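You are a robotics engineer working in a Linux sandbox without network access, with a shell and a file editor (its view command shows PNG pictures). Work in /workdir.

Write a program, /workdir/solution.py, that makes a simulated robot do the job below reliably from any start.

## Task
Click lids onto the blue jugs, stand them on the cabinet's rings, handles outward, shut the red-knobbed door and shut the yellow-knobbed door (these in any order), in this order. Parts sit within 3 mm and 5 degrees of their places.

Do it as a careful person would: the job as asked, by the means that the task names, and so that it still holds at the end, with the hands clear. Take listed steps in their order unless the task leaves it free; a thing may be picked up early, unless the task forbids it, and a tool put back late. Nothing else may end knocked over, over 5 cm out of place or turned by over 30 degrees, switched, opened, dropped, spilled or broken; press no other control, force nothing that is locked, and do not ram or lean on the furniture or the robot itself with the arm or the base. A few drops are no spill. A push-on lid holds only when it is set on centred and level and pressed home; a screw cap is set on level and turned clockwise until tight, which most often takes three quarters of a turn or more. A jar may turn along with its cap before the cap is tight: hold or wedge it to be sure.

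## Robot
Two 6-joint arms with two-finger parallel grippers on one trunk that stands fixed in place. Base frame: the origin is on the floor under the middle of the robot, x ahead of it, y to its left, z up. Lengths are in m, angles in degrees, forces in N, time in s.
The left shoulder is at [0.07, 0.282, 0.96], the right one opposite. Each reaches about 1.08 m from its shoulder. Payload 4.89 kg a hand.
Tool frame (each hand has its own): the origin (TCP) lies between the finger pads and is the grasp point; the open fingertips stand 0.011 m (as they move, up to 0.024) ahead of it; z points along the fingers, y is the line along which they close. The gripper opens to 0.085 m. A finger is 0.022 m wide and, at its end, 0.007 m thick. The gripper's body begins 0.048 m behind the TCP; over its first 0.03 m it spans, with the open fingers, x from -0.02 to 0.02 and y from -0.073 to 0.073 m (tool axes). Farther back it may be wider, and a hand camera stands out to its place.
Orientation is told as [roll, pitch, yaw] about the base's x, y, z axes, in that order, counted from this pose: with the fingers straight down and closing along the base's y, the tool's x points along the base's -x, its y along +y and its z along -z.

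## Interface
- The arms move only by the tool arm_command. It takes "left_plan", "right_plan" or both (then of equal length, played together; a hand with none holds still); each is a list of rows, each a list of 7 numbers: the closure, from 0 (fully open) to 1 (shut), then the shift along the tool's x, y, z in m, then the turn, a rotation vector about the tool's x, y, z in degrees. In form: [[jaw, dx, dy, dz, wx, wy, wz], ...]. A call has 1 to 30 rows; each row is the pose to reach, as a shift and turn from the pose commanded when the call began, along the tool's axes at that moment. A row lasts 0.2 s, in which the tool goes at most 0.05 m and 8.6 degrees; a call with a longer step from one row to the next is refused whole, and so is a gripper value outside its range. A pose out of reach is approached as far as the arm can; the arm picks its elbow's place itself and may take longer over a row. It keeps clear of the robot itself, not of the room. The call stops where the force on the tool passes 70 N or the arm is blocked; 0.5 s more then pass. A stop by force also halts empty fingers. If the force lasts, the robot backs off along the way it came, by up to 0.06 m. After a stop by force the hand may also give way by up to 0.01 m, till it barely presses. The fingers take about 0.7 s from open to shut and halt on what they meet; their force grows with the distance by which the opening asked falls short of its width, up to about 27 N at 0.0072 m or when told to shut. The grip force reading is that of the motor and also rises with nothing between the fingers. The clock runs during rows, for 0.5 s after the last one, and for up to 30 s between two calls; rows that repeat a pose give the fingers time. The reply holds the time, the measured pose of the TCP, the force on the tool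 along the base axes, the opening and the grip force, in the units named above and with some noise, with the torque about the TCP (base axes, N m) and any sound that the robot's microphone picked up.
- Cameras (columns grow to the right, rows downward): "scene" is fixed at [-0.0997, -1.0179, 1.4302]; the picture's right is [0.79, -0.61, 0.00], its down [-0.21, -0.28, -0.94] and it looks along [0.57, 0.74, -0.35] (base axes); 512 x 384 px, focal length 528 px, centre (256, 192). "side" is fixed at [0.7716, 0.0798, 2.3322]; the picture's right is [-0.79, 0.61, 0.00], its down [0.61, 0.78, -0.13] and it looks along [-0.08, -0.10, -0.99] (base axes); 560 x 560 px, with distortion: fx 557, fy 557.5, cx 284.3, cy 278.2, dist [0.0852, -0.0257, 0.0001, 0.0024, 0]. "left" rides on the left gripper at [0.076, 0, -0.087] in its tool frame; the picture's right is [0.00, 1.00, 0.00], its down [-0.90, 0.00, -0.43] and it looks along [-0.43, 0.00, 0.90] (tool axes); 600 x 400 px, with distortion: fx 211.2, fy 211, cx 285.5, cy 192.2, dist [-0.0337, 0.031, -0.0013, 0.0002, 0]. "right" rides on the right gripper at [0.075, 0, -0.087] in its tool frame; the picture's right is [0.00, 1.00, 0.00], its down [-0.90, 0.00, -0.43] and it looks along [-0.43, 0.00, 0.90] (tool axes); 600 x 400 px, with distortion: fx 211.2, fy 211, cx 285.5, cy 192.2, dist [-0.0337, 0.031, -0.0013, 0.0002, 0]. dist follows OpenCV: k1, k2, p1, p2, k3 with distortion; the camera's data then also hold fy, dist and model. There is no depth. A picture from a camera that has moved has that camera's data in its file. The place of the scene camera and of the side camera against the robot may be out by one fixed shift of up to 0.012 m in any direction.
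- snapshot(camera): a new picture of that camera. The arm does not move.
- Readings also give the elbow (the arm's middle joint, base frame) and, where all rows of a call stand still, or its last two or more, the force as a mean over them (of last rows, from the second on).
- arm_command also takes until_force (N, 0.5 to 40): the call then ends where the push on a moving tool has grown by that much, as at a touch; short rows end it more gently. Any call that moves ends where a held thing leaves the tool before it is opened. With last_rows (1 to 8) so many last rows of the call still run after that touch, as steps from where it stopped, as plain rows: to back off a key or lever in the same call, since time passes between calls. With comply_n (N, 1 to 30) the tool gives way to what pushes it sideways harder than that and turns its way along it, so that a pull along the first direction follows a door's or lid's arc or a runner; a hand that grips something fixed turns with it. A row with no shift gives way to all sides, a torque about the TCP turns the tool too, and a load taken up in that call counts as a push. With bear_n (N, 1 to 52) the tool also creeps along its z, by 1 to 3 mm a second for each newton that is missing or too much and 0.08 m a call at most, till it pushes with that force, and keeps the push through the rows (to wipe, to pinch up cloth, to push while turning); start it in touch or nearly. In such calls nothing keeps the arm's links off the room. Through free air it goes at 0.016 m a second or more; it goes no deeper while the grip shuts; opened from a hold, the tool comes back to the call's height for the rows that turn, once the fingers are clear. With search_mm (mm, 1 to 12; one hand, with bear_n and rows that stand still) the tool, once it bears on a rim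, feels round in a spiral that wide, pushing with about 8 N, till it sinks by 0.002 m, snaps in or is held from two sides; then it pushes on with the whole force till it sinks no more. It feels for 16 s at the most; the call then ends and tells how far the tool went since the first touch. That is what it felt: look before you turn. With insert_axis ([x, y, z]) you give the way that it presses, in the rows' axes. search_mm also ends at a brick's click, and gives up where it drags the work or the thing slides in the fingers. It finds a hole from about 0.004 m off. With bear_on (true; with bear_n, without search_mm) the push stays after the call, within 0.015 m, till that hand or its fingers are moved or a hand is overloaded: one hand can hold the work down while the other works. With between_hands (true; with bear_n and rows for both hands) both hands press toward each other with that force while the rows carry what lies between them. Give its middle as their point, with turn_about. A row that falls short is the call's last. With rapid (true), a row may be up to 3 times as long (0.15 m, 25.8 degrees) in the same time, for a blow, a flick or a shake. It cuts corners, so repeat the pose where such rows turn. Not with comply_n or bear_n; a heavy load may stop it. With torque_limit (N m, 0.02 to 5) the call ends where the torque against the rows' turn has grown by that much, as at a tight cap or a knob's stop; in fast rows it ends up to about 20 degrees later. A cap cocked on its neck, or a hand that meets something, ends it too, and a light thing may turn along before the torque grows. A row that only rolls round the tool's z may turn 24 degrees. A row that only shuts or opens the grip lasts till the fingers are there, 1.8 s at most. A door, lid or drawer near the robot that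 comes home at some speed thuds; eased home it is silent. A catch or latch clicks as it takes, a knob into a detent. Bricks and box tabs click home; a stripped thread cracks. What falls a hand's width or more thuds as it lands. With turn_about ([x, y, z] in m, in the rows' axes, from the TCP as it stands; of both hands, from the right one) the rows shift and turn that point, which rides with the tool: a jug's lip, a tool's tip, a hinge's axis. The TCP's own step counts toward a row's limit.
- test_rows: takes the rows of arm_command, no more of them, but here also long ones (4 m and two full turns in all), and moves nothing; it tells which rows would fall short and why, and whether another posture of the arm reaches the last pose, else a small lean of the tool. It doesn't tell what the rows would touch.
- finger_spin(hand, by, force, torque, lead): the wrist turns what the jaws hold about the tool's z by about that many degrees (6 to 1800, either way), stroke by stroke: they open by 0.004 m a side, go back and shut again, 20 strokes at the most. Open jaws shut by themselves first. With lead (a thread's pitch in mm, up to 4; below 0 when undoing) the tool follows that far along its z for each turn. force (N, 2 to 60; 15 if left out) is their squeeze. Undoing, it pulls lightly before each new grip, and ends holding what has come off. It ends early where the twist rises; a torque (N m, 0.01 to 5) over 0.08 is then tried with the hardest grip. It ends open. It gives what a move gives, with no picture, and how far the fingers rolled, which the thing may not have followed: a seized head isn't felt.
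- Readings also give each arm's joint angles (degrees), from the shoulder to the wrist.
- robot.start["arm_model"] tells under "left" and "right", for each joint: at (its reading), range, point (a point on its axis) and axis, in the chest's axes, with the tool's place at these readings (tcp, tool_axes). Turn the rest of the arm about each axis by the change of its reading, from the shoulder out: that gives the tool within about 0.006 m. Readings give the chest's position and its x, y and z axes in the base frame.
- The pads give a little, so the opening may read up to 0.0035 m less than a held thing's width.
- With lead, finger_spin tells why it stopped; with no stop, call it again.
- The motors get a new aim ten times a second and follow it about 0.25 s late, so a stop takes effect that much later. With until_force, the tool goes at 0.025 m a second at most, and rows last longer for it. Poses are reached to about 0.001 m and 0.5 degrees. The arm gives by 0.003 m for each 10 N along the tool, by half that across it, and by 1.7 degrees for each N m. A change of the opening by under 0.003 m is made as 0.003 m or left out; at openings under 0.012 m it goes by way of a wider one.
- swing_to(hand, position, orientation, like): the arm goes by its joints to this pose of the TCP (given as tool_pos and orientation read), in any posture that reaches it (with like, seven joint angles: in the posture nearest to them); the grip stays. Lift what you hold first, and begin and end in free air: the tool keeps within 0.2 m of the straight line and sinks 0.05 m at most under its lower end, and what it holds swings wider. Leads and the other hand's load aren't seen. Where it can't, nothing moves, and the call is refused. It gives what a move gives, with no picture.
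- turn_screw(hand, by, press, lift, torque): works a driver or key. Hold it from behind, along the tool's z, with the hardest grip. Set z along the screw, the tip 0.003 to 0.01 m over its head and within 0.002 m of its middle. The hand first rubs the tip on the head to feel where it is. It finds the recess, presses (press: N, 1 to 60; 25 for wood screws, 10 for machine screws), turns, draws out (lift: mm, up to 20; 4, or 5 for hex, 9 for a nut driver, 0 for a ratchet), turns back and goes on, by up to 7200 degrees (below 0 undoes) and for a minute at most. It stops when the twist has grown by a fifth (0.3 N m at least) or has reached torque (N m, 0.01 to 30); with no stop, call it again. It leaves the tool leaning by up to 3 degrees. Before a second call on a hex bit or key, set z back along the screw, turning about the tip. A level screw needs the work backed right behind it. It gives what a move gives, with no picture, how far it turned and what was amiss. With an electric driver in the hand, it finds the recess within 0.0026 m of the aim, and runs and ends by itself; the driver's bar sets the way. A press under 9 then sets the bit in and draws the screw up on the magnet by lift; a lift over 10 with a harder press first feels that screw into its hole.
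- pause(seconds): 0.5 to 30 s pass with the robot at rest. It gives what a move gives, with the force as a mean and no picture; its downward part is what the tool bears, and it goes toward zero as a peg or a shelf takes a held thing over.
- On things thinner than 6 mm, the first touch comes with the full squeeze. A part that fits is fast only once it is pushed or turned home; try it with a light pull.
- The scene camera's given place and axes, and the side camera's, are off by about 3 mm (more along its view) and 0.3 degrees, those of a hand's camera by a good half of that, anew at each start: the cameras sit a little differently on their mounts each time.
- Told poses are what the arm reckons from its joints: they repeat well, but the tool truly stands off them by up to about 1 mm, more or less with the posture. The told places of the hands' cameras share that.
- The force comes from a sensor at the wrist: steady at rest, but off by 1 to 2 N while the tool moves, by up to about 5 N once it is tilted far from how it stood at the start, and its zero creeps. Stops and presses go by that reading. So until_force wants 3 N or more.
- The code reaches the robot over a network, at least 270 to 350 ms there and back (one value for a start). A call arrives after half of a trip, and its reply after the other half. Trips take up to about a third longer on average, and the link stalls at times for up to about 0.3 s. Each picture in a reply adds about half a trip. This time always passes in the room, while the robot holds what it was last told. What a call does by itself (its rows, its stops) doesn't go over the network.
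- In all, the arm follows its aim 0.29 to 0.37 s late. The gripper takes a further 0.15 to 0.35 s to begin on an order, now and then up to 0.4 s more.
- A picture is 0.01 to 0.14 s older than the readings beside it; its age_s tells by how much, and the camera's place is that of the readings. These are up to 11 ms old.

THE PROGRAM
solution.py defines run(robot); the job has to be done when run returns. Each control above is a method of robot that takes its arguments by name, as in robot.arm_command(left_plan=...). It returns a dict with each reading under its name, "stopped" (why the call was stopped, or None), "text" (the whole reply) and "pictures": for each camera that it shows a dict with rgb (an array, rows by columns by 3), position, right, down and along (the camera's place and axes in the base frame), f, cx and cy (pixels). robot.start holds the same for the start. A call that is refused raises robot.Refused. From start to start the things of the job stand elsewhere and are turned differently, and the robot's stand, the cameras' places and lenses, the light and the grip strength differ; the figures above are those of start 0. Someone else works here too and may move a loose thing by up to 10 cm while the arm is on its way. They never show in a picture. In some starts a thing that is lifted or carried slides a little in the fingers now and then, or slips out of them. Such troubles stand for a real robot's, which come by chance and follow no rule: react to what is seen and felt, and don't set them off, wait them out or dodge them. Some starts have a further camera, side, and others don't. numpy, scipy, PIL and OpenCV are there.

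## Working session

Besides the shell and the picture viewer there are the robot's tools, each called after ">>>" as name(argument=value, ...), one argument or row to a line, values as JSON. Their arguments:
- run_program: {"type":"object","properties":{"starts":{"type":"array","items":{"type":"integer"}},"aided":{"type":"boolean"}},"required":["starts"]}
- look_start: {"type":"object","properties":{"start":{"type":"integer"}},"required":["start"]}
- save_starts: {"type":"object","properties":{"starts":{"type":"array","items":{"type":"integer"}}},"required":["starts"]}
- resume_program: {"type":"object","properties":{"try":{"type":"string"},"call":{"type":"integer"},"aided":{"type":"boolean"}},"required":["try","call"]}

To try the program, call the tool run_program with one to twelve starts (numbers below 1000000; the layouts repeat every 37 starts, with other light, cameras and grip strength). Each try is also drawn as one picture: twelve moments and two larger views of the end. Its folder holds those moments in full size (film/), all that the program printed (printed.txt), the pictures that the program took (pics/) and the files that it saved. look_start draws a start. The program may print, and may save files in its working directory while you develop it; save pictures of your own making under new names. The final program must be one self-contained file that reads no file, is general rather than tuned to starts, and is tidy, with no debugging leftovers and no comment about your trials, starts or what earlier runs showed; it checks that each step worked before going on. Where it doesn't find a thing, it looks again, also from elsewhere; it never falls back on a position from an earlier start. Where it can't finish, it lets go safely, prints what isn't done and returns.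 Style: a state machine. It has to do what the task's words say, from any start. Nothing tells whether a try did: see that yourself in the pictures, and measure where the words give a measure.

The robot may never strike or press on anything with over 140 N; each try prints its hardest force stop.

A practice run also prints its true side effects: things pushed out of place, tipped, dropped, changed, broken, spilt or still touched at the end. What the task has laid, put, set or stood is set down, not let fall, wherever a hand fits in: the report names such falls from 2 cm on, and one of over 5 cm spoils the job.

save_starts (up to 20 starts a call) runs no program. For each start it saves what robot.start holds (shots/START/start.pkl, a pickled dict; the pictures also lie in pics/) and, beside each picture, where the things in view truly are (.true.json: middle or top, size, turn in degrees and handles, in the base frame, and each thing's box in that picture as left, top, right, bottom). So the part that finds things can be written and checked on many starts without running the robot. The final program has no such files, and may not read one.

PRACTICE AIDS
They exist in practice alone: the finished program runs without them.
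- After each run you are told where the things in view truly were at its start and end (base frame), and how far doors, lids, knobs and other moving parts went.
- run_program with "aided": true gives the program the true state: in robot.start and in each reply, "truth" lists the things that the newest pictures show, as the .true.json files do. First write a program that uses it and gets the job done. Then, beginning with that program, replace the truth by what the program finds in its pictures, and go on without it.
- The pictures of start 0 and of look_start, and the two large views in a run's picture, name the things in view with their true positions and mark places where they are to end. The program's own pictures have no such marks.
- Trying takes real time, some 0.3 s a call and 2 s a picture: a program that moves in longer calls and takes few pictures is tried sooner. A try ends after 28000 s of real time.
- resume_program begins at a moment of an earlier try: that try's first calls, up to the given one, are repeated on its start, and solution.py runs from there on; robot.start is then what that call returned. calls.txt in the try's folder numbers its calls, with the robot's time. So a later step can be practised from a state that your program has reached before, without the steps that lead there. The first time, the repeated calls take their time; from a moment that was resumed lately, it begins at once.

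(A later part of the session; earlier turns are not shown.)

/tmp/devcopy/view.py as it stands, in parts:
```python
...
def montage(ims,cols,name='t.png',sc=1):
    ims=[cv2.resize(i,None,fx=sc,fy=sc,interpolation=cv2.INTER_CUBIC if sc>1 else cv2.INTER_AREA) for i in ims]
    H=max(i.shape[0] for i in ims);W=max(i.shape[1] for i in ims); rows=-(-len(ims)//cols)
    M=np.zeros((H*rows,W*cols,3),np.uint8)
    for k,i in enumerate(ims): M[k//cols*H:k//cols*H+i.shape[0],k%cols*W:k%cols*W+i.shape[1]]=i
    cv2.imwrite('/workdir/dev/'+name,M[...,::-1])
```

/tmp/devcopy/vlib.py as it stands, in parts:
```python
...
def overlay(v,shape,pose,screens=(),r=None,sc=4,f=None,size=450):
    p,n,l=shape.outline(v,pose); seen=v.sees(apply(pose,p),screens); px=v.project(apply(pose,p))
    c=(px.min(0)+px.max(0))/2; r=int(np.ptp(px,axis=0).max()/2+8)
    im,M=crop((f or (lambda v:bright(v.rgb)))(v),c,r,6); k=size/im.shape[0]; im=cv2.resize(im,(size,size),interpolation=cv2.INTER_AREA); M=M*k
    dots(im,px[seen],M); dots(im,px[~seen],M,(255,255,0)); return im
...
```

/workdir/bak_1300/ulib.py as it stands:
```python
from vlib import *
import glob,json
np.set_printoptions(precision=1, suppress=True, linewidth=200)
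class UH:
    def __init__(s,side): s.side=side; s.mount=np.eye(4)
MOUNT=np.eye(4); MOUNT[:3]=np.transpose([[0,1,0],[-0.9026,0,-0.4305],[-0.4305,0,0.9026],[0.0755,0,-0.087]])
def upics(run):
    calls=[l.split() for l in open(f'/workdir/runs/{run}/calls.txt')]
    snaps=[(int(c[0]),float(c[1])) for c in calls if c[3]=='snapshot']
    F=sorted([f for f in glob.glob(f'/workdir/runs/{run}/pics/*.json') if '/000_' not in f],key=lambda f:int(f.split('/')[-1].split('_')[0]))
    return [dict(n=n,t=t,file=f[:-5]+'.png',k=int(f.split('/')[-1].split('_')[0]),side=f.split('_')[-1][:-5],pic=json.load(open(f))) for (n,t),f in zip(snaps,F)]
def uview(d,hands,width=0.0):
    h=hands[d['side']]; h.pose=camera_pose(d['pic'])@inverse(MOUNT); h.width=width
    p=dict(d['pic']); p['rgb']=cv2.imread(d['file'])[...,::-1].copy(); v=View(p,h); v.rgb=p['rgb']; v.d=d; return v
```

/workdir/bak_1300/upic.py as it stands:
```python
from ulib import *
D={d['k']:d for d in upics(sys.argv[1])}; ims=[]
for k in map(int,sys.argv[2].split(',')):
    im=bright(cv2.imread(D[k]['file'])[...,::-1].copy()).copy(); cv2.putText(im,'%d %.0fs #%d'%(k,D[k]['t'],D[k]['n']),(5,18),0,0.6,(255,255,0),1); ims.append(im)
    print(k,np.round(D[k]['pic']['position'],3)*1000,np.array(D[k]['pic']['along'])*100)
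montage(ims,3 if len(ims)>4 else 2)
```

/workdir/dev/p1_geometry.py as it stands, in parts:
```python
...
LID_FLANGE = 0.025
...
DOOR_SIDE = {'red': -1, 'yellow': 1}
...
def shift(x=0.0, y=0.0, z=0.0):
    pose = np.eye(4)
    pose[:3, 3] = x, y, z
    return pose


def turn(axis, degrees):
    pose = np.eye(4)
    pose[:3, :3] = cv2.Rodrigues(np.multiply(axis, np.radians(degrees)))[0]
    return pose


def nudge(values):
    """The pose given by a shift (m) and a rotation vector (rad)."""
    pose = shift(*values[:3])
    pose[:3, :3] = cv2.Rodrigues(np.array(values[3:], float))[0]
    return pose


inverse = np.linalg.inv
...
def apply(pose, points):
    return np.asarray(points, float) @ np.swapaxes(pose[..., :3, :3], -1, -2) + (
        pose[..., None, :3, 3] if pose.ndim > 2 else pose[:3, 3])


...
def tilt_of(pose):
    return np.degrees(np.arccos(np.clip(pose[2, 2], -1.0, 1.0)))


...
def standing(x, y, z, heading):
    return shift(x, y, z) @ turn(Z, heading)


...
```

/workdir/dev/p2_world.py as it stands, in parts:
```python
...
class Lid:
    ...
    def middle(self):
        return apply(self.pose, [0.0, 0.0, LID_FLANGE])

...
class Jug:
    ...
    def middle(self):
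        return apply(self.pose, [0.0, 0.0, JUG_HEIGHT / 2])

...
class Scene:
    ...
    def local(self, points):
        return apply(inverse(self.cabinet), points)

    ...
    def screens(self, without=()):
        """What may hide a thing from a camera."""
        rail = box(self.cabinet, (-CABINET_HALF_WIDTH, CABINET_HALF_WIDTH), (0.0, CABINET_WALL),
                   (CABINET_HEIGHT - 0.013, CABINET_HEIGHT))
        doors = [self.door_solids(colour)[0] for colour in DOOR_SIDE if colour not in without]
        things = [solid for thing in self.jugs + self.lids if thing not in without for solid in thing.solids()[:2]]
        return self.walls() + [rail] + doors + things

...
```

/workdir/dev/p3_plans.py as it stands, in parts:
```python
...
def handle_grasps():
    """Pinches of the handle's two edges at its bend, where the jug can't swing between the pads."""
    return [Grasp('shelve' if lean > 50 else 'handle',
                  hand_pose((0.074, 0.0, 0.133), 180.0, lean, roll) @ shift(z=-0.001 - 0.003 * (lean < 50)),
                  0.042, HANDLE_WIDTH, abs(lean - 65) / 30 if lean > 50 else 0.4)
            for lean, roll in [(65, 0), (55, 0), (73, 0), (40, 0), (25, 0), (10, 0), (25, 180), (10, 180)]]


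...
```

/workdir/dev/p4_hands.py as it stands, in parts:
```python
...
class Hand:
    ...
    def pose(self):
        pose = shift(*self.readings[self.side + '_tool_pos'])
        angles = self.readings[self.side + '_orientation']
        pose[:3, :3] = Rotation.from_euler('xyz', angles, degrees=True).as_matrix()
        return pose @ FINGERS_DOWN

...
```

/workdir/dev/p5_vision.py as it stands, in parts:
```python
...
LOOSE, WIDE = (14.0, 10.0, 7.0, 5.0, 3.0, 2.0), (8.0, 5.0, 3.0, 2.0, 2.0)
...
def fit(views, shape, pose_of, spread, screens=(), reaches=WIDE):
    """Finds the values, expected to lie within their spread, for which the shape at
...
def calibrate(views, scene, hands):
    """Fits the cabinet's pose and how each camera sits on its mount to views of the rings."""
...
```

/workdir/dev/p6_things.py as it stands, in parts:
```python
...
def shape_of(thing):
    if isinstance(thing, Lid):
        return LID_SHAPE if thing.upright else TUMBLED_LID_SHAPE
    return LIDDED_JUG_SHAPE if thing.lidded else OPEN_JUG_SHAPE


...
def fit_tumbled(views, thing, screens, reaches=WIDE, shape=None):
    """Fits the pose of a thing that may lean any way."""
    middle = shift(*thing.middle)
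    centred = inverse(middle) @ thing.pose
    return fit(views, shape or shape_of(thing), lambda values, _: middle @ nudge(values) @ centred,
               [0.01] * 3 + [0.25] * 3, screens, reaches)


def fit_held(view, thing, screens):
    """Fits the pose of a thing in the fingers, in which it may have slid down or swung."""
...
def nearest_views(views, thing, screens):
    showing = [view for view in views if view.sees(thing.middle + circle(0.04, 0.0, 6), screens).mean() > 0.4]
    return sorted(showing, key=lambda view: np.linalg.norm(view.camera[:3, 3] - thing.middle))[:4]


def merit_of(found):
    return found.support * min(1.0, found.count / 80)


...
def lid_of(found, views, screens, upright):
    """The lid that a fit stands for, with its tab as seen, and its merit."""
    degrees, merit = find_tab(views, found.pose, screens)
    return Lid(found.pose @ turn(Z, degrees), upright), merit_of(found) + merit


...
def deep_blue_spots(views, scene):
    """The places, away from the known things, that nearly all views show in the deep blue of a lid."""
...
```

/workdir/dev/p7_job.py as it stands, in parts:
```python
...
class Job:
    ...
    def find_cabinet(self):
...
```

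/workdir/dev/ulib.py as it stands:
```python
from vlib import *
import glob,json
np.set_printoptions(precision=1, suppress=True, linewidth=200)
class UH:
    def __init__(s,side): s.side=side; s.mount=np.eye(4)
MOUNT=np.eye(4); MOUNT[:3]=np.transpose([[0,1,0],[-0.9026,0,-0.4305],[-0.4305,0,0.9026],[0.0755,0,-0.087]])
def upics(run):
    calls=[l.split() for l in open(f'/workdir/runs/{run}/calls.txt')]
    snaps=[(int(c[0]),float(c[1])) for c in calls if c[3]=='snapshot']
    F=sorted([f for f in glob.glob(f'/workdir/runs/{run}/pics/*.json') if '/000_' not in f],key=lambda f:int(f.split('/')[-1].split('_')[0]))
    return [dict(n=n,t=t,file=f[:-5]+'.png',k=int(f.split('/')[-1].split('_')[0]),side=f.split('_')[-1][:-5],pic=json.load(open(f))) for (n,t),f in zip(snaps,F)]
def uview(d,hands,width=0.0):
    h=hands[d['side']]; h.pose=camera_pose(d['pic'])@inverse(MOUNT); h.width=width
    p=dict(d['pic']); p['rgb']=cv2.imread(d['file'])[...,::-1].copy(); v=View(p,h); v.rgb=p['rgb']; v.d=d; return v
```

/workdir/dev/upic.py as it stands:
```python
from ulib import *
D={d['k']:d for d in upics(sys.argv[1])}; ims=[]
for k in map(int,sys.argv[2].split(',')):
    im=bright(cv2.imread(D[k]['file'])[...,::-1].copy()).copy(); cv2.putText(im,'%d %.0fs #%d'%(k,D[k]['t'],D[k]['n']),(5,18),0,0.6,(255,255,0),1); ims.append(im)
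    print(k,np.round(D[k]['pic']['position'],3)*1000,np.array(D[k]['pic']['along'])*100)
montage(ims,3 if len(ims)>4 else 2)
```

```bash
cd /workdir/dev; python3 - <<'E'
from ulib import *
for run,lo,hi in (('044_start355',500,640),('044_start362',0,0)):
    D=upics(run)
    print(run,len(D))
    for d in D:
        if d['pic']['position'][2]<0.9 and run.endswith('355'): print(d['k'],d['t'],d['n'],d['side'],np.round(d['pic']['position'],3)*1000,np.array(d['pic']['along'])*100)
D=upics('044_start362')
print([(a['k'],a['n'],a['t'],b['n'],b['t']) for a,b in zip(D,D[1:]) if b['n']-a['n']>11])
E
```

```text
044_start355 257
64 118.7 48 right [537. -29. 866.] [ 42.3   9.2 -90.1]
67 123.0 51 right [536. -29. 896.] [ 42.3   9.2 -90.1]
126 280.7 99 right [ 783. -115.  867.] [  2.2 -43.2 -90.2]
129 285.0 102 right [ 783. -115.  897.] [  2.2 -43.2 -90.1]
162 358.5 131 left [ 619. -221.  875.] [ 43.7  67.3 -59.6]
165 364.0 134 left [ 634. -196.  821.] [ 43.7  67.3 -59.7]
169 368.2 137 left [ 633. -197.  851.] [ 43.7  67.3 -59.7]
232 533.7 194 left [593. 223. 869.] [-33.1 -36.2 -87.2]
300 727.8 256 right [519. 154. 893.] [   1.8    0.9 -100. ]
306 738.2 262 right [406. 296. 882.] [ 14.5  49.  -86. ]
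354 866.2 307 left [350. 448. 869.] [ 27.1 -24.6 -93.1]
391 972.4 342 left [340. 405. 873.] [ 32.4   0.9 -94.6]
429 1083.8 378 left [403. 379. 883.] [  2.4 -14.4 -98.9]
434 1091.5 383 left [416. 344. 882.] [ 34.6  37.4 -86. ]
476 1216.6 423 left [499. 406. 862.] [-34.8  26.  -90.1]
518 1348.5 463 right [502. 412. 866.] [-36.1  22.6 -90.5]
559 1473.9 502 left [492. 390. 860.] [-29.3  37.1 -88.1]
598 1595.8 540 left [497. 406. 864.] [-33.2  26.1 -90.6]
641 1724.6 581 right [496. 418. 876.] [-30.9  17.9 -93.4]
684 1854.4 623 right [492. 394. 870.] [-28.5  32.9 -90. ]
725 1980.3 663 left [405. 450. 884.] [ 30.8  11.1 -94.5]
764 2108.5 701 right [504. 418. 874.] [-36.1  16.6 -91.8]
808 2240.3 744 left [496. 405. 865.] [-32.9  27.2 -90.4]
850 2371.2 785 right [493. 396. 870.] [-29.5  31.1 -90.4]
044_start362 113
[(116, 93, 209.3, 106, 232.2), (150, 122, 269.3, 172, 372.0), (279, 239, 552.4, 251, 574.1)]
```

```bash
cd /workdir/dev; python3 upic.py 044_start355 350,354,391,434,476,518,559,725,808 2>&1 | tail -3 || true; python3 - <<'E'
from ulib import *
print([d['k'] for d in upics('044_start355') if 335<d['k']<440]); print([(d['k'],d['n']) for d in upics('044_start362') if 130<d['k']<215])
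E
sed -n 118,174p ../runs/044_start362/calls.txt | awk '{printf "%s:%s:%s ",$1,$2,substr($4,1,4)}'
```

```text
    im=bright(cv2.imread(D[k]['file'])[...,::-1].copy()).copy(); cv2.putText(im,'%d %.0fs #%d'%(k,D[k]['t'],D[k]['n']),(5,18),0,0.6,(255,255,0),1); ims.append(im)
                         ~^^^
KeyError: 350
[337, 340, 343, 345, 349, 351, 354, 361, 363, 365, 367, 371, 373, 375, 377, 380, 382, 386, 388, 391, 398, 400, 402, 404, 407, 410, 412, 414, 417, 419, 423, 425, 429, 432, 434]
[(131, 106), (139, 112), (141, 114), (144, 117), (147, 120), (150, 122), (206, 172), (208, 174), (210, 176), (213, 179)]
118:264.6:arm_ 119:266.6:arm_ 120:266.9:snap 121:268.9:arm_ 122:269.3:snap 123:271.6:arm_ 124:273.1:arm_ 125:274.6:arm_ 126:276.2:arm_ 127:277.6:arm_ 128:280.8:arm_ 129:283.0:arm_ 130:284.5:arm_ 131:286.0:arm_ 132:287.6:arm_ 133:289.1:arm_ 134:292.2:arm_ 135:294.6:arm_ 136:296.1:arm_ 137:297.6:arm_ 138:299.1:arm_ 139:300.6:arm_ 140:303.8:arm_ 141:306.5:arm_ 142:308.1:arm_ 143:309.6:arm_ 144:311.1:arm_ 145:312.5:arm_ 146:315.7:arm_ 147:317.9:arm_ 148:319.4:arm_ 149:320.9:arm_ 150:322.4:arm_ 151:324.0:arm_ 152:327.2:arm_ 153:329.9:arm_ 154:331.4:arm_ 155:332.8:arm_ 156:335.9:arm_ 157:338.5:arm_ 158:340.0:arm_ 159:341.6:arm_ 160:343.0:arm_ 161:346.2:arm_ 162:348.8:arm_ 163:350.4:arm_ 164:351.9:arm_ 165:353.9:arm_ 166:355.4:arm_ 167:357.5:arm_ 168:362.5:arm_ 169:364.0:arm_ 170:365.7:arm_ 171:371.7:arm_ 172:372.0:snap 173:375.4:arm_ 174:375.7:snap 
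```

```bash
cd /workdir/dev; python3 upic.py 044_start355 349,351,354,388,391,434,476,559,725 >/dev/null; cp t.png t1.png; python3 upic.py 044_start362 141,144,147,150,206,208
```

```text
141 [195.  58. 923.] [ 64.2  64.5 -41.4]
144 [223.  85. 877.] [ 64.2  64.5 -41.5]
147 [223.  86. 906.] [ 64.1  64.5 -41.6]
150 [269.  64. 906.] [ 64.8  63.9 -41.5]
206 [ 432. -183. 1164.] [ 46.   46.7 -75.6]
208 [ 389.   85. 1163.] [ 46.3  46.9 -75.2]
```

View /workdir/dev/t1.png

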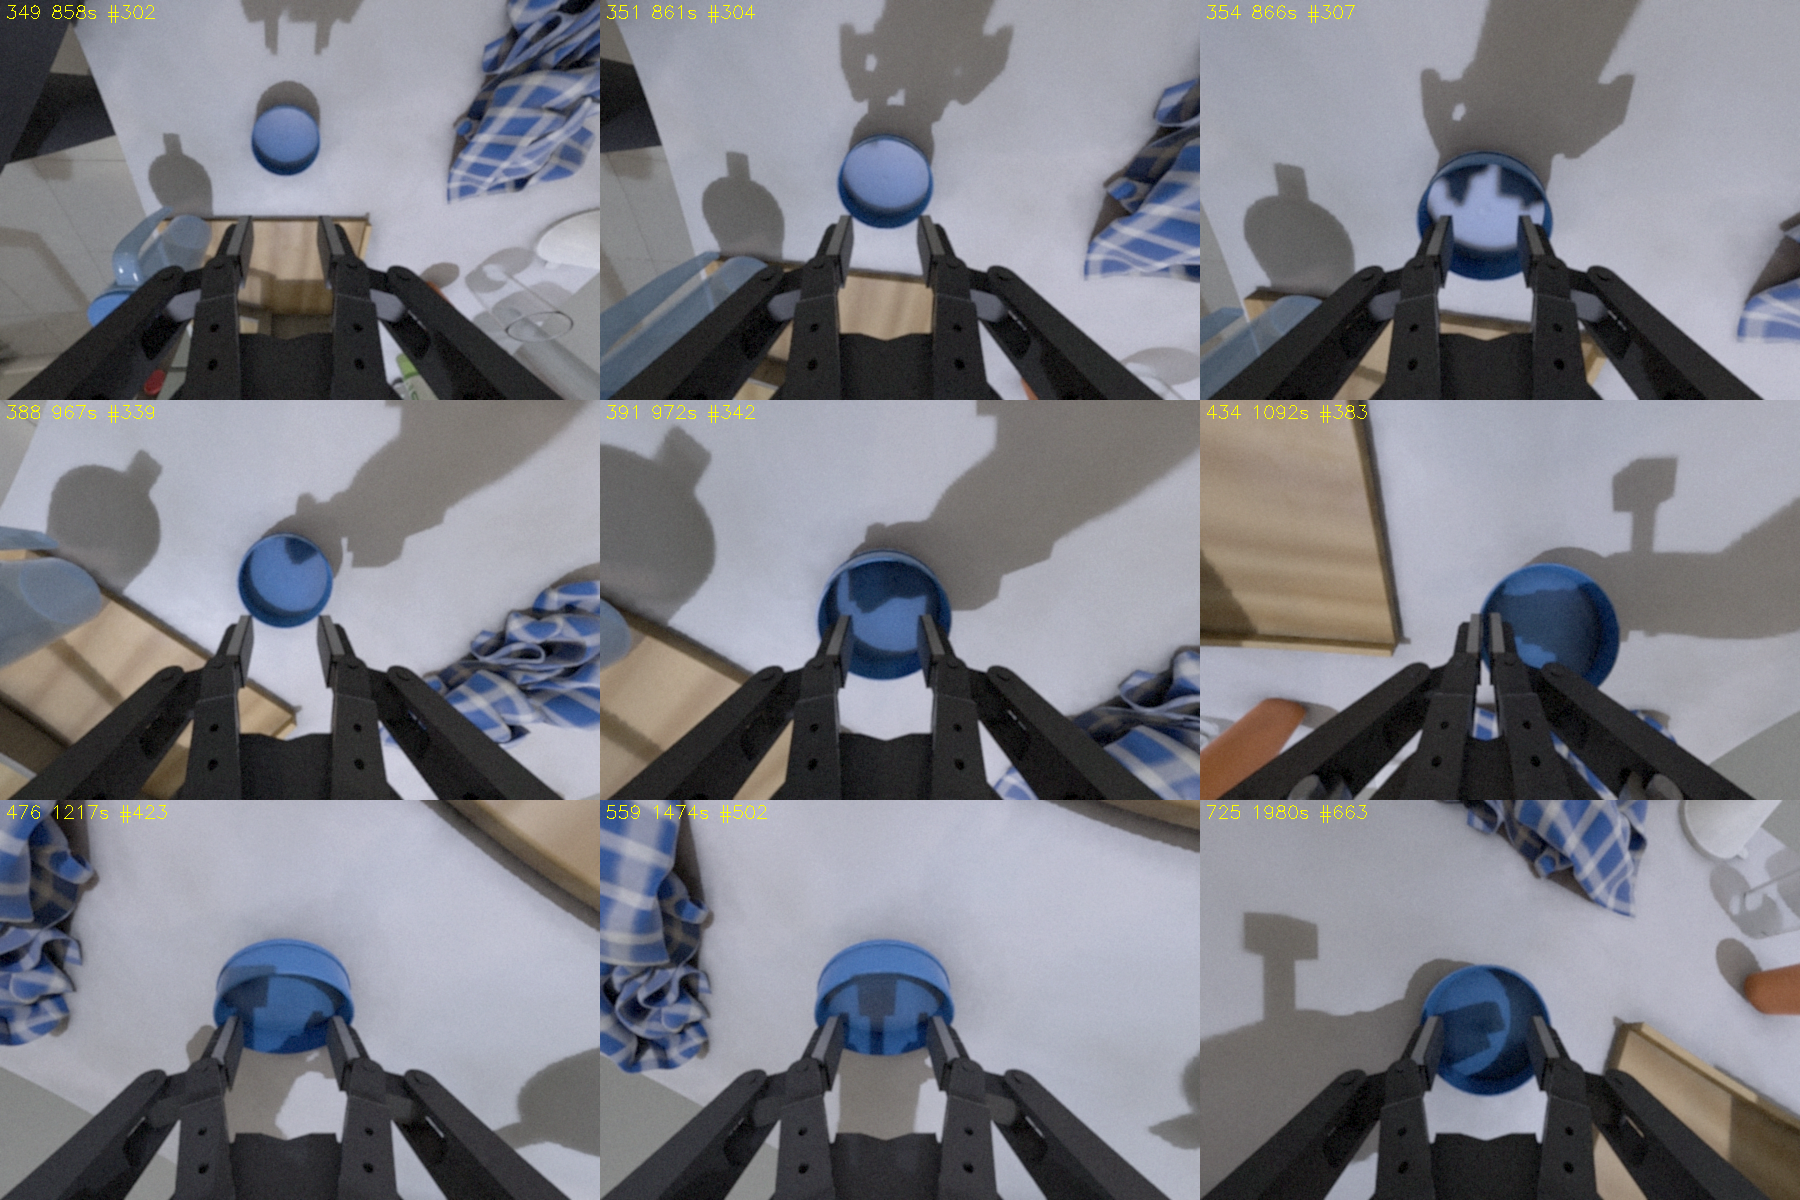

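View /workdir/dev/t.png

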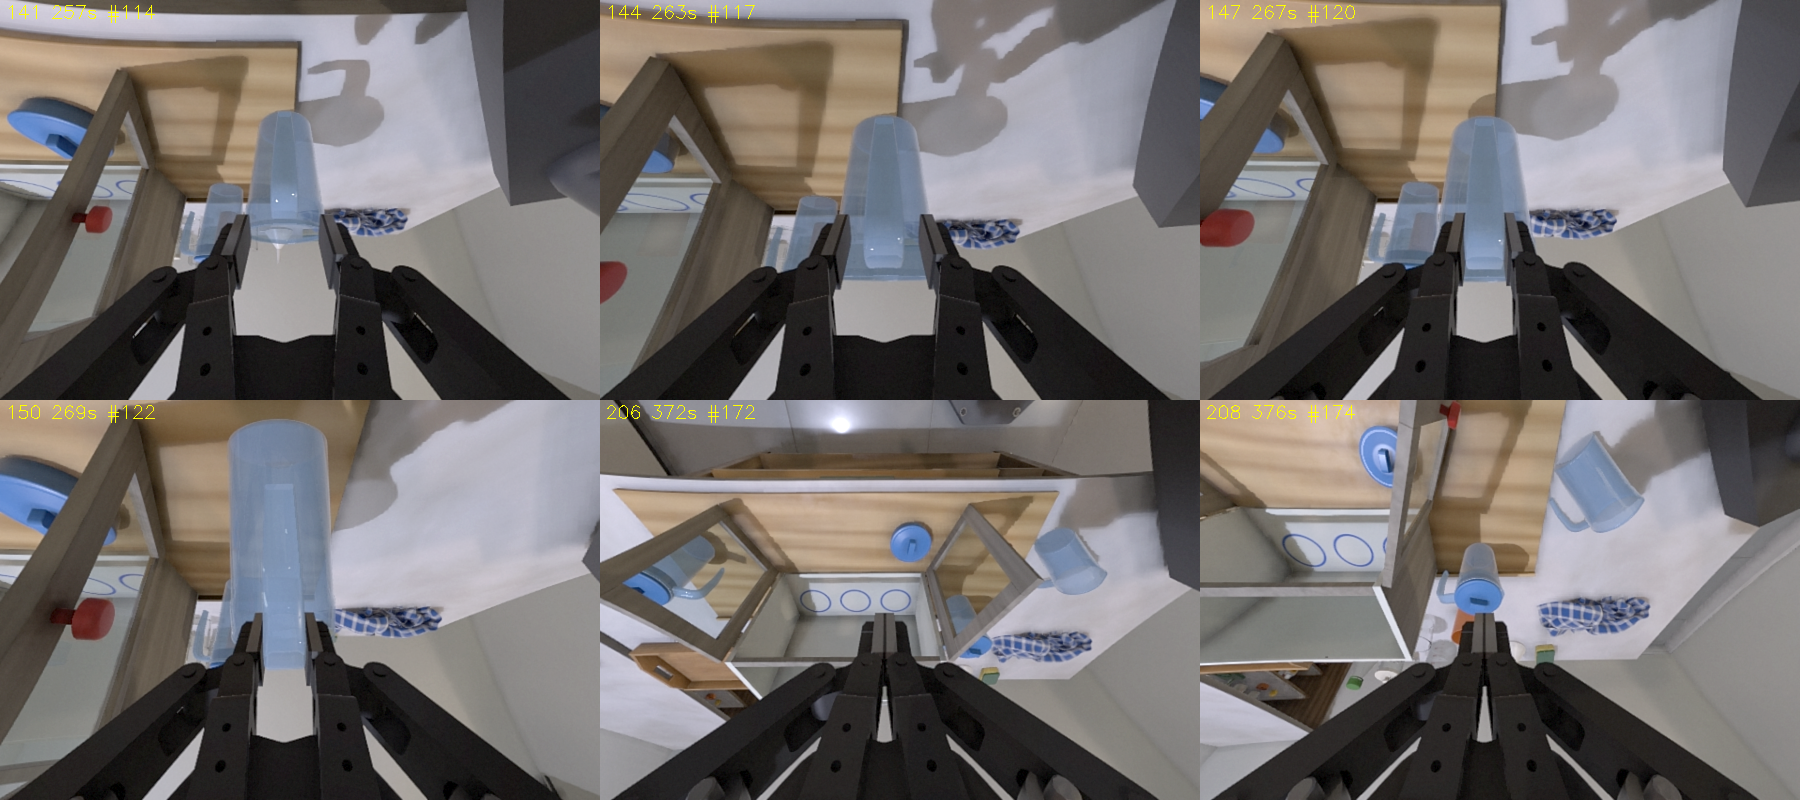

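```bash
cd /workdir/dev; sed -n 6,90p p6_things.py; sed -n 162,191p p6_things.py; sed -n 208,216p p6_things.py; sed -n 265,297p p6_things.py; grep -n "^def fit" -A3 p5_vision.py; grep -n "^[A-Z_, ]* = " p5_vision.py p6_things.py; cat r345.py | head -30
```

```text
def lathe(*profile):
    return np.concatenate([circle(radius, height) for radius, height in profile])


def mouth(radius, height):
    """A circle drawn out to a spout opposite the handle."""
    points = circle(1.0, 0.0, 72)
    off_spout = np.degrees(np.arccos(-points[:, 0]))
    return points * (radius + 0.0045 * np.maximum(1.0 - off_spout / 30.0, 0.0) ** 1.5)[:, None] + height * Z


def jug_parts():
    along = unit(np.gradient(HANDLE[:, :2], axis=0))
    corners = [(out * a, side * b) for a, b in ((0.5, 0.3), (0.225, 0.5)) for out in (1, -1) for side in (1, -1)]
    sections = [[(r + out * thick * up, side * wide, h - out * thick * ahead) for out, side in corners]
                for (r, h, thick, wide), (ahead, up) in zip(HANDLE, along)]
    return [lathe((JUG_FOOT_RADIUS, 0.0), (0.0366, 0.004), (0.0429, 0.12)),
            np.r_[lathe((0.0429, 0.118), (0.0443, 0.121)), mouth(JUG_RIM_RADIUS, JUG_HEIGHT)],
            *(np.array(a + b) for a, b in zip(sections, sections[1:]))]


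LID_SHAPE = Shape([lathe((LID_PLUG_RADIUS, 0.0), (LID_PLUG_RADIUS, 0.0205)),
                   lathe((LID_RADIUS, 0.0205), (LID_RADIUS, LID_FLANGE), (0.02, 0.03))], layered=True)
TUMBLED_LID_SHAPE = Shape(LID_SHAPE.parts + [lathe((0.011, 0.03), (0.011, LID_HEIGHT))])
BODY = Shape(jug_parts()[:2], haze=0.5)
HANDLED_BODY = Shape(jug_parts())
OPEN_JUG_SHAPE = Shape(jug_parts(), [mouth(0.0444, JUG_HEIGHT - 0.0008)], haze=0.5)
LIDDED_JUG_SHAPE = Shape(jug_parts() + [LID_SHAPE.parts[1] + LID_SEAT * Z], haze=0.5)
DEEP_BLUE = 0.28  # a lid is bluer than this, a jug paler
SURE, LIKELY = 0.55, 0.4  # merits of a sighting


def shape_of(thing):
    if isinstance(thing, Lid):
        return LID_SHAPE if thing.upright else TUMBLED_LID_SHAPE
    return LIDDED_JUG_SHAPE if thing.lidded else OPEN_JUG_SHAPE


def fit_resting(views, thing, screens, reaches=WIDE, spread=0.008):
    """Fits the pose of a thing that stands or lies about where it is thought to."""
    if tilt_of(thing.pose) > 1.0 or not thing.upright:
        middle = shift(*thing.middle)
        centred = inverse(middle) @ thing.pose
        return fit(views, shape_of(thing),
                   lambda values, _: middle @ nudge(values[:6]) @ centred @ nudge([0, 0, 0, 0, 0, values[6]]),
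                   (spread, spread, 0.002, 0.02, 0.02, 0.1, 0.08), screens, reaches)
    found = fit(views, shape_of(thing), lambda values, _: slid(thing.pose, values),
                (spread, spread, 0.0005, 1e-6 if isinstance(thing, Lid) else 0.1), screens, reaches)
    shows_handle = np.sum(found.points[:, 0] > 0.06) >= 6
    found.pose = slid(thing.pose, found.values * [1, 1, 0, shows_handle])
    return found


def fit_again(views, thing, screens):
    """Fits a resting thing close to its known pose, or farther off where that is clearly better."""
    close, far = (fit_resting(views, thing, screens, reaches) for reaches in (NARROW, WIDE))
    return far if far.support > close.support + 0.02 else close


def fit_tumbled(views, thing, screens, reaches=WIDE, shape=None):
    """Fits the pose of a thing that may lean any way."""
    middle = shift(*thing.middle)
    centred = inverse(middle) @ thing.pose
    return fit(views, shape or shape_of(thing), lambda values, _: middle @ nudge(values) @ centred,
               [0.01] * 3 + [0.25] * 3, screens, reaches)


def fit_held(view, thing, screens):
    """Fits the pose of a thing in the fingers, in which it may have slid down or swung."""
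    twist, swing, swings = 0.015, 0.06, (10.0, -10.0)
    if isinstance(thing, Lid):
        twist, swing, swings = (0.004, 0.004, ()) if thing.upright else (0.06, swing, swings)

    def attempt(reaches, slide, swing, sunk=0.0, swung=0.0):
        held = turn(Y, swung) @ inverse(view.tool) @ thing.pose
        return fit([view], shape_of(thing),
                   lambda values, _: shift(z=values[6] - sunk) @ view.tool @ nudge(values[:6]) @ held,
                   (0.0007, 0.001, 0.0007, twist, swing, twist, slide), screens, reaches)

    slips = [(sunk, 0.0) for sunk in (0.0, 0.006, 0.012)] + [(0.002, swung) for swung in swings]
    still = max((attempt(reaches, 0.0005, 0.004) for reaches in (NARROW, WIDE)), key=lambda found: found.support)
    slipped = max((attempt(WIDE, 0.004, swing, *slip) for slip in slips), key=lambda found: found.support)
    return slipped if slipped.support > still.support + 0.08 else still


def shows_lid(views, pose, screens):
    """Whether the views show the deep blue of a lid where one at that pose would be."""
    points = apply(pose, circle(0.025, LID_FLANGE, 12))
    blues = np.concatenate([np.zeros(2)] + [view.sample(view.blue, view.project(points[view.sees(points, screens)]))
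                                            for view in views])
    return np.median(blues) > DEEP_BLUE


def find_tab(views, pose, screens):
    """By how much the tab of a lid is turned from the x axis of its pose, and the merit of it showing plainly."""
    turns = np.arange(-90.0, 90.0, 3.0)
    frames = np.array([pose @ turn(Z, degrees) for degrees in turns])
    edges = [((-0.013, -0.006, 0.0455), (0.013, -0.006, 0.0455), 8),
             ((-0.013, 0.006, 0.0455), (0.013, 0.006, 0.0455), 8),
             ((-0.015, 0.006, 0.029), (0.015, 0.006, 0.029), 9),
             ((0.016, -0.005, 0.029), (0.016, 0.005, 0.029), 3)]
    merits = np.zeros(len(turns))
    for view in (view for view in views if apply(inverse(pose), view.camera[:3, 3])[2] > LID_HEIGHT):
        eye = inverse(frames) @ view.camera[:, 3]
        for a, b, count in edges:
            facing = np.c_[np.sign(eye[:, :2]), np.ones(len(turns))][:, None]
            points = apply(frames, np.linspace(a, b, count) * facing)
            pixels = view.project(points)
            across = 1.2 * unit(pixels[:, -1:] - pixels[:, :1])[..., ::-1] * [1.0, -1.0]
            steps = (view.sample(view.light, pixels + across) - view.sample(view.light, pixels - across))
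            merits += count * np.sqrt(abs(np.mean(steps * view.sees(points, screens), axis=1)))
    merits = ndimage.gaussian_filter1d(merits, 1.0, mode='wrap') / max(28 * len(views), 1)
    return turns[merits.argmax()], 2.0 * max(merits.max() - np.median(merits) - 0.07, 0.0)


def nearest_views(views, thing, screens):
    showing = [view for view in views if view.sees(thing.middle + circle(0.04, 0.0, 6), screens).mean() > 0.4]
    return sorted(showing, key=lambda view: np.linalg.norm(view.camera[:3, 3] - thing.middle))[:4]


def merit_of(found):
    return found.support * min(1.0, found.count / 80)


def deep_blue_spots(views, scene):
    """The places, away from the known things, that nearly all views show in the deep blue of a lid."""
    grid = np.mgrid[-0.8:0.8:0.015, TABLE_EDGE:0.27:0.015, 0.01:CABINET_HEIGHT + 0.06:0.015]
    points, screens = apply(scene.cabinet, np.moveaxis(grid, 0, -1)), scene.screens()
    seen = np.array([view.sees(points, screens) for view in views])
    blue = seen & [view.sample(view.blue, view.project(points)) > DEEP_BLUE for view in views]
    apart = scene.off_things(points)
    borne = (grid[2] < 0.1) | (apart < 0.07) | (abs(grid[0]) < CABINET_HALF_WIDTH + 0.06)
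    share = blue.sum(axis=0) / (seen.sum(axis=0) + 0.5) * (borne & (apart > 0.008))
    mass = ndimage.gaussian_filter(share ** 4, (1.0, 1.0, 1.5), mode='constant')
    peaks = np.argwhere((mass == ndimage.maximum_filter(mass, 7)) & (mass > 0.1))
    return points[tuple(peaks[np.argsort(-mass[tuple(peaks.T)])[:5]].T)]


def tumbled_lids(views, scene):
    """Further lids that may lie any way, or on something, each with its merit."""
    screens = scene.screens()
    ways = [shift(z=height) for height in (-0.018, 0.0, 0.018)] + [
        turn(Z, heading) @ turn(Y, tilt) @ shift(z=-0.018)
        for tilt, step in ((40, 90), (80, 45), (120, 60), (155, 90), (180, 360)) for heading in range(0, 360, step)]
    for point in deep_blue_spots(views, scene):
        near, fits = nearest_views(views, Lid(shift(*point - LID_FLANGE * Z)), screens), []
        for least in (0.25, np.inf):
            tries = [fit_tumbled(near, Lid(shift(*point) @ way, False), screens, LOOSE) for way in ways]
            fits += [fit_tumbled(near, Lid(found.pose, False), screens) for found in sorted(tries, key=merit_of)[-4:]]
            point = apply(max(fits, key=merit_of).pose, 0.018 * Z)
            if max(map(merit_of, fits)) < least:
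                break
        lid, merit = max((lid_of(found, near, screens, False) for found in fits), key=lambda pair: pair[1])
        if out_of_true(lid, scene):
            yield lid, merit - 0.05


171:def fit(views, shape, pose_of, spread, screens=(), reaches=WIDE):
172-    """Finds the values, expected to lie within their spread, for which the shape at
173-    pose_of(values, view) has its outline on the edges in the views."""
174-    spread, values = np.array(spread), np.zeros(len(spread))
p5_vision.py:167:LOOSE, WIDE = (14.0, 10.0, 7.0, 5.0, 3.0, 2.0), (8.0, 5.0, 3.0, 2.0, 2.0)
p5_vision.py:168:NEAR, NARROW = (3.0, 2.0, 2.0), (2.0, 2.0, 2.0)
p5_vision.py:207:RINGS = Shape([], [circle(RING_RADIUS, CABINET_FLOOR) + (x, y, 0.0) for x, y in RING_SPOTS])
p6_things.py:27:LID_SHAPE = Shape([lathe((LID_PLUG_RADIUS, 0.0), (LID_PLUG_RADIUS, 0.0205)),
p6_things.py:29:TUMBLED_LID_SHAPE = Shape(LID_SHAPE.parts + [lathe((0.011, 0.03), (0.011, LID_HEIGHT))])
p6_things.py:30:BODY = Shape(jug_parts()[:2], haze=0.5)
p6_things.py:31:HANDLED_BODY = Shape(jug_parts())
p6_things.py:32:OPEN_JUG_SHAPE = Shape(jug_parts(), [mouth(0.0444, JUG_HEIGHT - 0.0008)], haze=0.5)
p6_things.py:33:LIDDED_JUG_SHAPE = Shape(jug_parts() + [LID_SHAPE.parts[1] + LID_SEAT * Z], haze=0.5)
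p6_things.py:34:DEEP_BLUE = 0.28  # a lid is bluer than this, a jug paler
p6_things.py:35:SURE, LIKELY = 0.55, 0.4  # merits of a sighting
from ulib import *
P=upics('039_start345'); H={k:UH(k) for k in ('left','right')}
D={d['k']:d for d in P}
first=[uview(d,H) for d in P if d['t']<100]
S=Scene(); S.cabinet=find_cabinet(first[:2])
for c in DOOR_SIDE: S.doors[c]=112.0
calibrate(first,S,list(H.values()))
def desc(j): return '%s %s axis %s handle %s tab %s'%(type(j).__name__,np.round(j.middle*1000),np.round(j.pose[:3,2]*100),np.round(j.pose[:3,0]*100),getattr(j,'tab',''))
if __name__=='__main__':
    print([ (d['k'],round(d['t'])) for d in P if 700<d['t']<810 or 1020<d['t']<1140])
    sv=[uview(d,H) for d in P if 705<d['t']<790]
    for c in DOOR_SIDE: S.doors[c]=door_angle(sv,S,c)
    print(S.doors)
    for t,m in sorted(resting_things(sv,S),key=lambda p:-p[1]): print('%.2f'%m,desc(t),S.has_room_for(t))
    M=take_stock(sv,S,[],[]); print()
    for t,m in M.items(): print('%.2f'%m,desc(t))
    jug=[j for j in S.jugs if not j.upright][0]; sc=S.screens(); near=nearest_views(sv,jug,sc)
    montage([overlay(v,shape_of(jug),jug.pose,sc) for v in near],4)
```

```bash
cd /workdir/dev; cat > r355.py <<'E'
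from ulib import *
import sys
P=upics('044_start355'); H={k:UH(k) for k in ('left','right')}
first=[uview(d,H) for d in P if d['t']<100]
S=Scene(); S.cabinet=find_cabinet(first[:2])
for c in DOOR_SIDE: S.doors[c]=112.0
calibrate(first,S,list(H.values()))
S.jugs=[Jug(standing(0.72,-0.08,0.722,0),0.0),Jug(standing(0.4,0.178,0.722,0),0.0)]
for lo,hi in eval(sys.argv[1]):
    ds=[d for d in P if lo<d['t']<hi and d['pic']['position'][2]>0.96]
    views=[uview(d,H) for d in ds]; screens=S.screens(); print('survey',[d['k'] for d in ds])
    ways = [shift(z=height) for height in (-0.018, 0.0, 0.018)] + [
        turn(Z, heading) @ turn(Y, tilt) @ shift(z=-0.018)
        for tilt, step in ((40, 90), (80, 45), (120, 60), (155, 90), (180, 360)) for heading in range(0, 360, step)]
    for point in deep_blue_spots(views, S):
        if S.local(point)[0]>-0.48 or S.local(point)[1]>0.2: continue
        near, fits = nearest_views(views, Lid(shift(*point - LID_FLANGE * Z)), screens), []
        for least in (0.25, np.inf):
            tries = [fit_tumbled(near, Lid(shift(*point) @ way, False), screens, LOOSE) for way in ways]
            fits += [fit_tumbled(near, Lid(found.pose, False), screens) for found in sorted(tries, key=merit_of)[-4:]]
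            point = apply(max(fits, key=merit_of).pose, 0.018 * Z)
        print([v.d['k'] for v in near])
        for f in fits:
            lid,m=lid_of(f,near,screens,False)
            fl=fit_tumbled(near,Lid(f.pose@shift(z=LID_FLANGE)@turn(X,180),False),screens); l2,m2=lid_of(fl,near,screens,False)
            print('  %.2f %.2f tilt %3.0f'%(merit_of(f),m,tilt_of(f.pose)),S.local(apply(f.pose,0.0125*Z))*1000,' flipped %.2f %.2f tilt %3.0f'%(merit_of(fl),m2,tilt_of(fl.pose)))
E
(timeout 100 python3 r355.py "[(1110,1205),(1240,1335)]" > o1.txt 2>&1 &) ; timeout 100 python3 r355.py "[(880,960),(1880,1970)]" > o2.txt 2>&1; sleep 3; cat o2.txt o1.txt
```

```text
survey [361, 363, 365, 367, 371, 373, 375, 377, 380, 382]
[380, 382, 367, 365]
  0.82 0.82 tilt   5 [-567.9   30.1   12. ]  flipped 0.81 0.81 tilt 172
  0.79 0.79 tilt 165 [-568.6   30.    19.6]  flipped 0.78 0.78 tilt  10
  0.80 0.80 tilt 166 [-568.6   30.    19.7]  flipped 0.78 0.78 tilt  11
  0.80 0.80 tilt 171 [-568.2   30.3   18.6]  flipped 0.79 0.79 tilt   7
  0.78 0.78 tilt   1 [-567.7   30.4   10.8]  flipped 0.81 0.81 tilt 172
  0.81 0.81 tilt   9 [-568.1   30.    13.2]  flipped 0.81 0.81 tilt 172
  0.80 0.80 tilt 165 [-568.6   30.    19.7]  flipped 0.77 0.77 tilt  10
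  0.81 0.81 tilt 171 [-568.2   30.3   18.5]  flipped 0.79 0.79 tilt   7
survey [694, 696, 698, 700, 704, 706, 708, 710, 714, 716, 719]
[719, 716, 714, 700]
  0.81 0.81 tilt  16 [-563.5   91.1   10.4]  flipped 0.88 0.88 tilt 148
  0.88 0.88 tilt 148 [-565.2   87.5   19.3]  flipped 0.77 0.77 tilt  29
  0.89 0.89 tilt 148 [-565.2   87.5   19.2]  flipped 0.77 0.77 tilt  29
  0.89 0.89 tilt 148 [-565.2   87.5   19.2]  flipped 0.77 0.77 tilt  29
  0.81 0.81 tilt  17 [-563.5   91.    10.6]  flipped 0.88 0.88 tilt 148
  0.89 0.89 tilt 148 [-565.2   87.5   19.2]  flipped 0.77 0.77 tilt  28
  0.88 0.88 tilt 148 [-565.3   87.5   19.2]  flipped 0.77 0.77 tilt  29
  0.89 0.89 tilt 148 [-565.2   87.5   19.2]  flipped 0.77 0.77 tilt  29
survey [444, 446, 448, 451, 454, 456, 458, 460, 463, 465]
[463, 465, 451, 448]
  0.83 0.83 tilt 146 [-565.4   87.8   18.3]  flipped 0.86 0.86 tilt  21
  0.84 0.84 tilt 169 [-565.2   89.7   18.7]  flipped 0.81 0.81 tilt   7
  0.85 0.85 tilt 169 [-565.3   89.8   18.6]  flipped 0.81 0.81 tilt   8
  0.86 0.86 tilt  18 [-563.5   91.3   10.9]  flipped 0.82 0.82 tilt 163
  0.84 0.84 tilt 169 [-565.2   89.7   18.5]  flipped 0.81 0.81 tilt   8
  0.85 0.85 tilt 169 [-565.2   89.7   18.9]  flipped 0.80 0.80 tilt   6
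  0.85 0.85 tilt 170 [-565.1   89.8   18.7]  flipped 0.80 0.80 tilt   7
  0.86 0.86 tilt  18 [-563.5   91.3   10.9]  flipped 0.82 0.82 tilt 163
survey [484, 486, 488, 490, 493, 496, 498, 500, 503, 505]
[503, 505, 490, 488]
  0.84 0.84 tilt 168 [-565.5   89.4   19.5]  flipped 0.81 0.81 tilt  11
  0.84 0.84 tilt 169 [-565.5   89.5   19.3]  flipped 0.83 0.83 tilt  13
  0.86 0.86 tilt  17 [-563.8   90.9   11. ]  flipped 0.83 0.83 tilt 164
  0.86 0.86 tilt  17 [-563.7   90.9   11.1]  flipped 0.83 0.83 tilt 163
  0.84 0.84 tilt 168 [-565.5   89.4   19.5]  flipped 0.82 0.82 tilt  11
  0.86 0.86 tilt  18 [-563.7   90.9   11.4]  flipped 0.83 0.83 tilt 163
  0.83 0.83 tilt 169 [-565.5   89.5   19. ]  flipped 0.83 0.83 tilt  14
  0.86 0.86 tilt  17 [-563.7   90.9   11.1]  flipped 0.83 0.83 tilt 163
```

```bash
cd /workdir/dev; cat > r362.py <<'E'
from ulib import *
P=upics('044_start362'); H={k:UH(k) for k in ('left','right')}; D={d['k']:d for d in P}
first=[uview(d,H) for d in P if d['t']<100]
S=Scene(); S.cabinet=find_cabinet(first[:2])
for c in DOOR_SIDE: S.doors[c]=112.0
calibrate(first,S,list(H.values()))
v0,v1=uview(D[147],H,0.023),uview(D[150],H,0.023)
for g in handle_grasps()[:3]:
    jug=Jug(v0.tool@inverse(g.tool)); f=fit_held(v0,jug,S.screens()); print(tilt_of(jug.pose),f.support)
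    if tilt_of(jug.pose)<3: held=inverse(v0.tool)@f.pose
jug=Jug(v1.tool@held); f=fit_held(v1,jug,S.screens()); print('now',f.support,tilt_of(f.pose))
best=[]
for sw in (0,10,20,30,40):
  for sunk in (0.002,0.01,0.02):
    h=turn(Y,-sw)@held
    if apply(v1.tool@h,jug.middle*0+[0,0,0.07])[2]>jug.middle[2]+1e-6: h=turn(Y,sw)@held
    f=fit([v1],shape_of(jug),lambda values,_: shift(z=values[6]-sunk)@v1.tool@nudge(values[:6])@h,(0.0007,0.001,0.0007,0.015,0.06,0.015,0.004),S.screens(),WIDE)
    print(sw,sunk,'%.2f'%f.support,'%.0f'%tilt_of(f.pose),f.values*1000); best.append(f)
f=max(best,key=lambda f:f.support); montage([overlay(v1,shape_of(jug),f.pose,S.screens())],1)
E
timeout 100 python3 r362.py
```

```text
25.07739289408358 0.23043623273686425
15.082762613710646 0.6504682423928579
33.075341292338386 0.2094687916994322Traceback (most recent call last):
  File "/workdir/dev/r362.py", line 11, in <module>
    jug=Jug(v1.tool@held); f=fit_held(v1,jug,S.screens()); print('now',f.support,tilt_of(f.pose))
                    ^^^^
NameError: name 'held' is not defined. Did you mean: 'help'?
```

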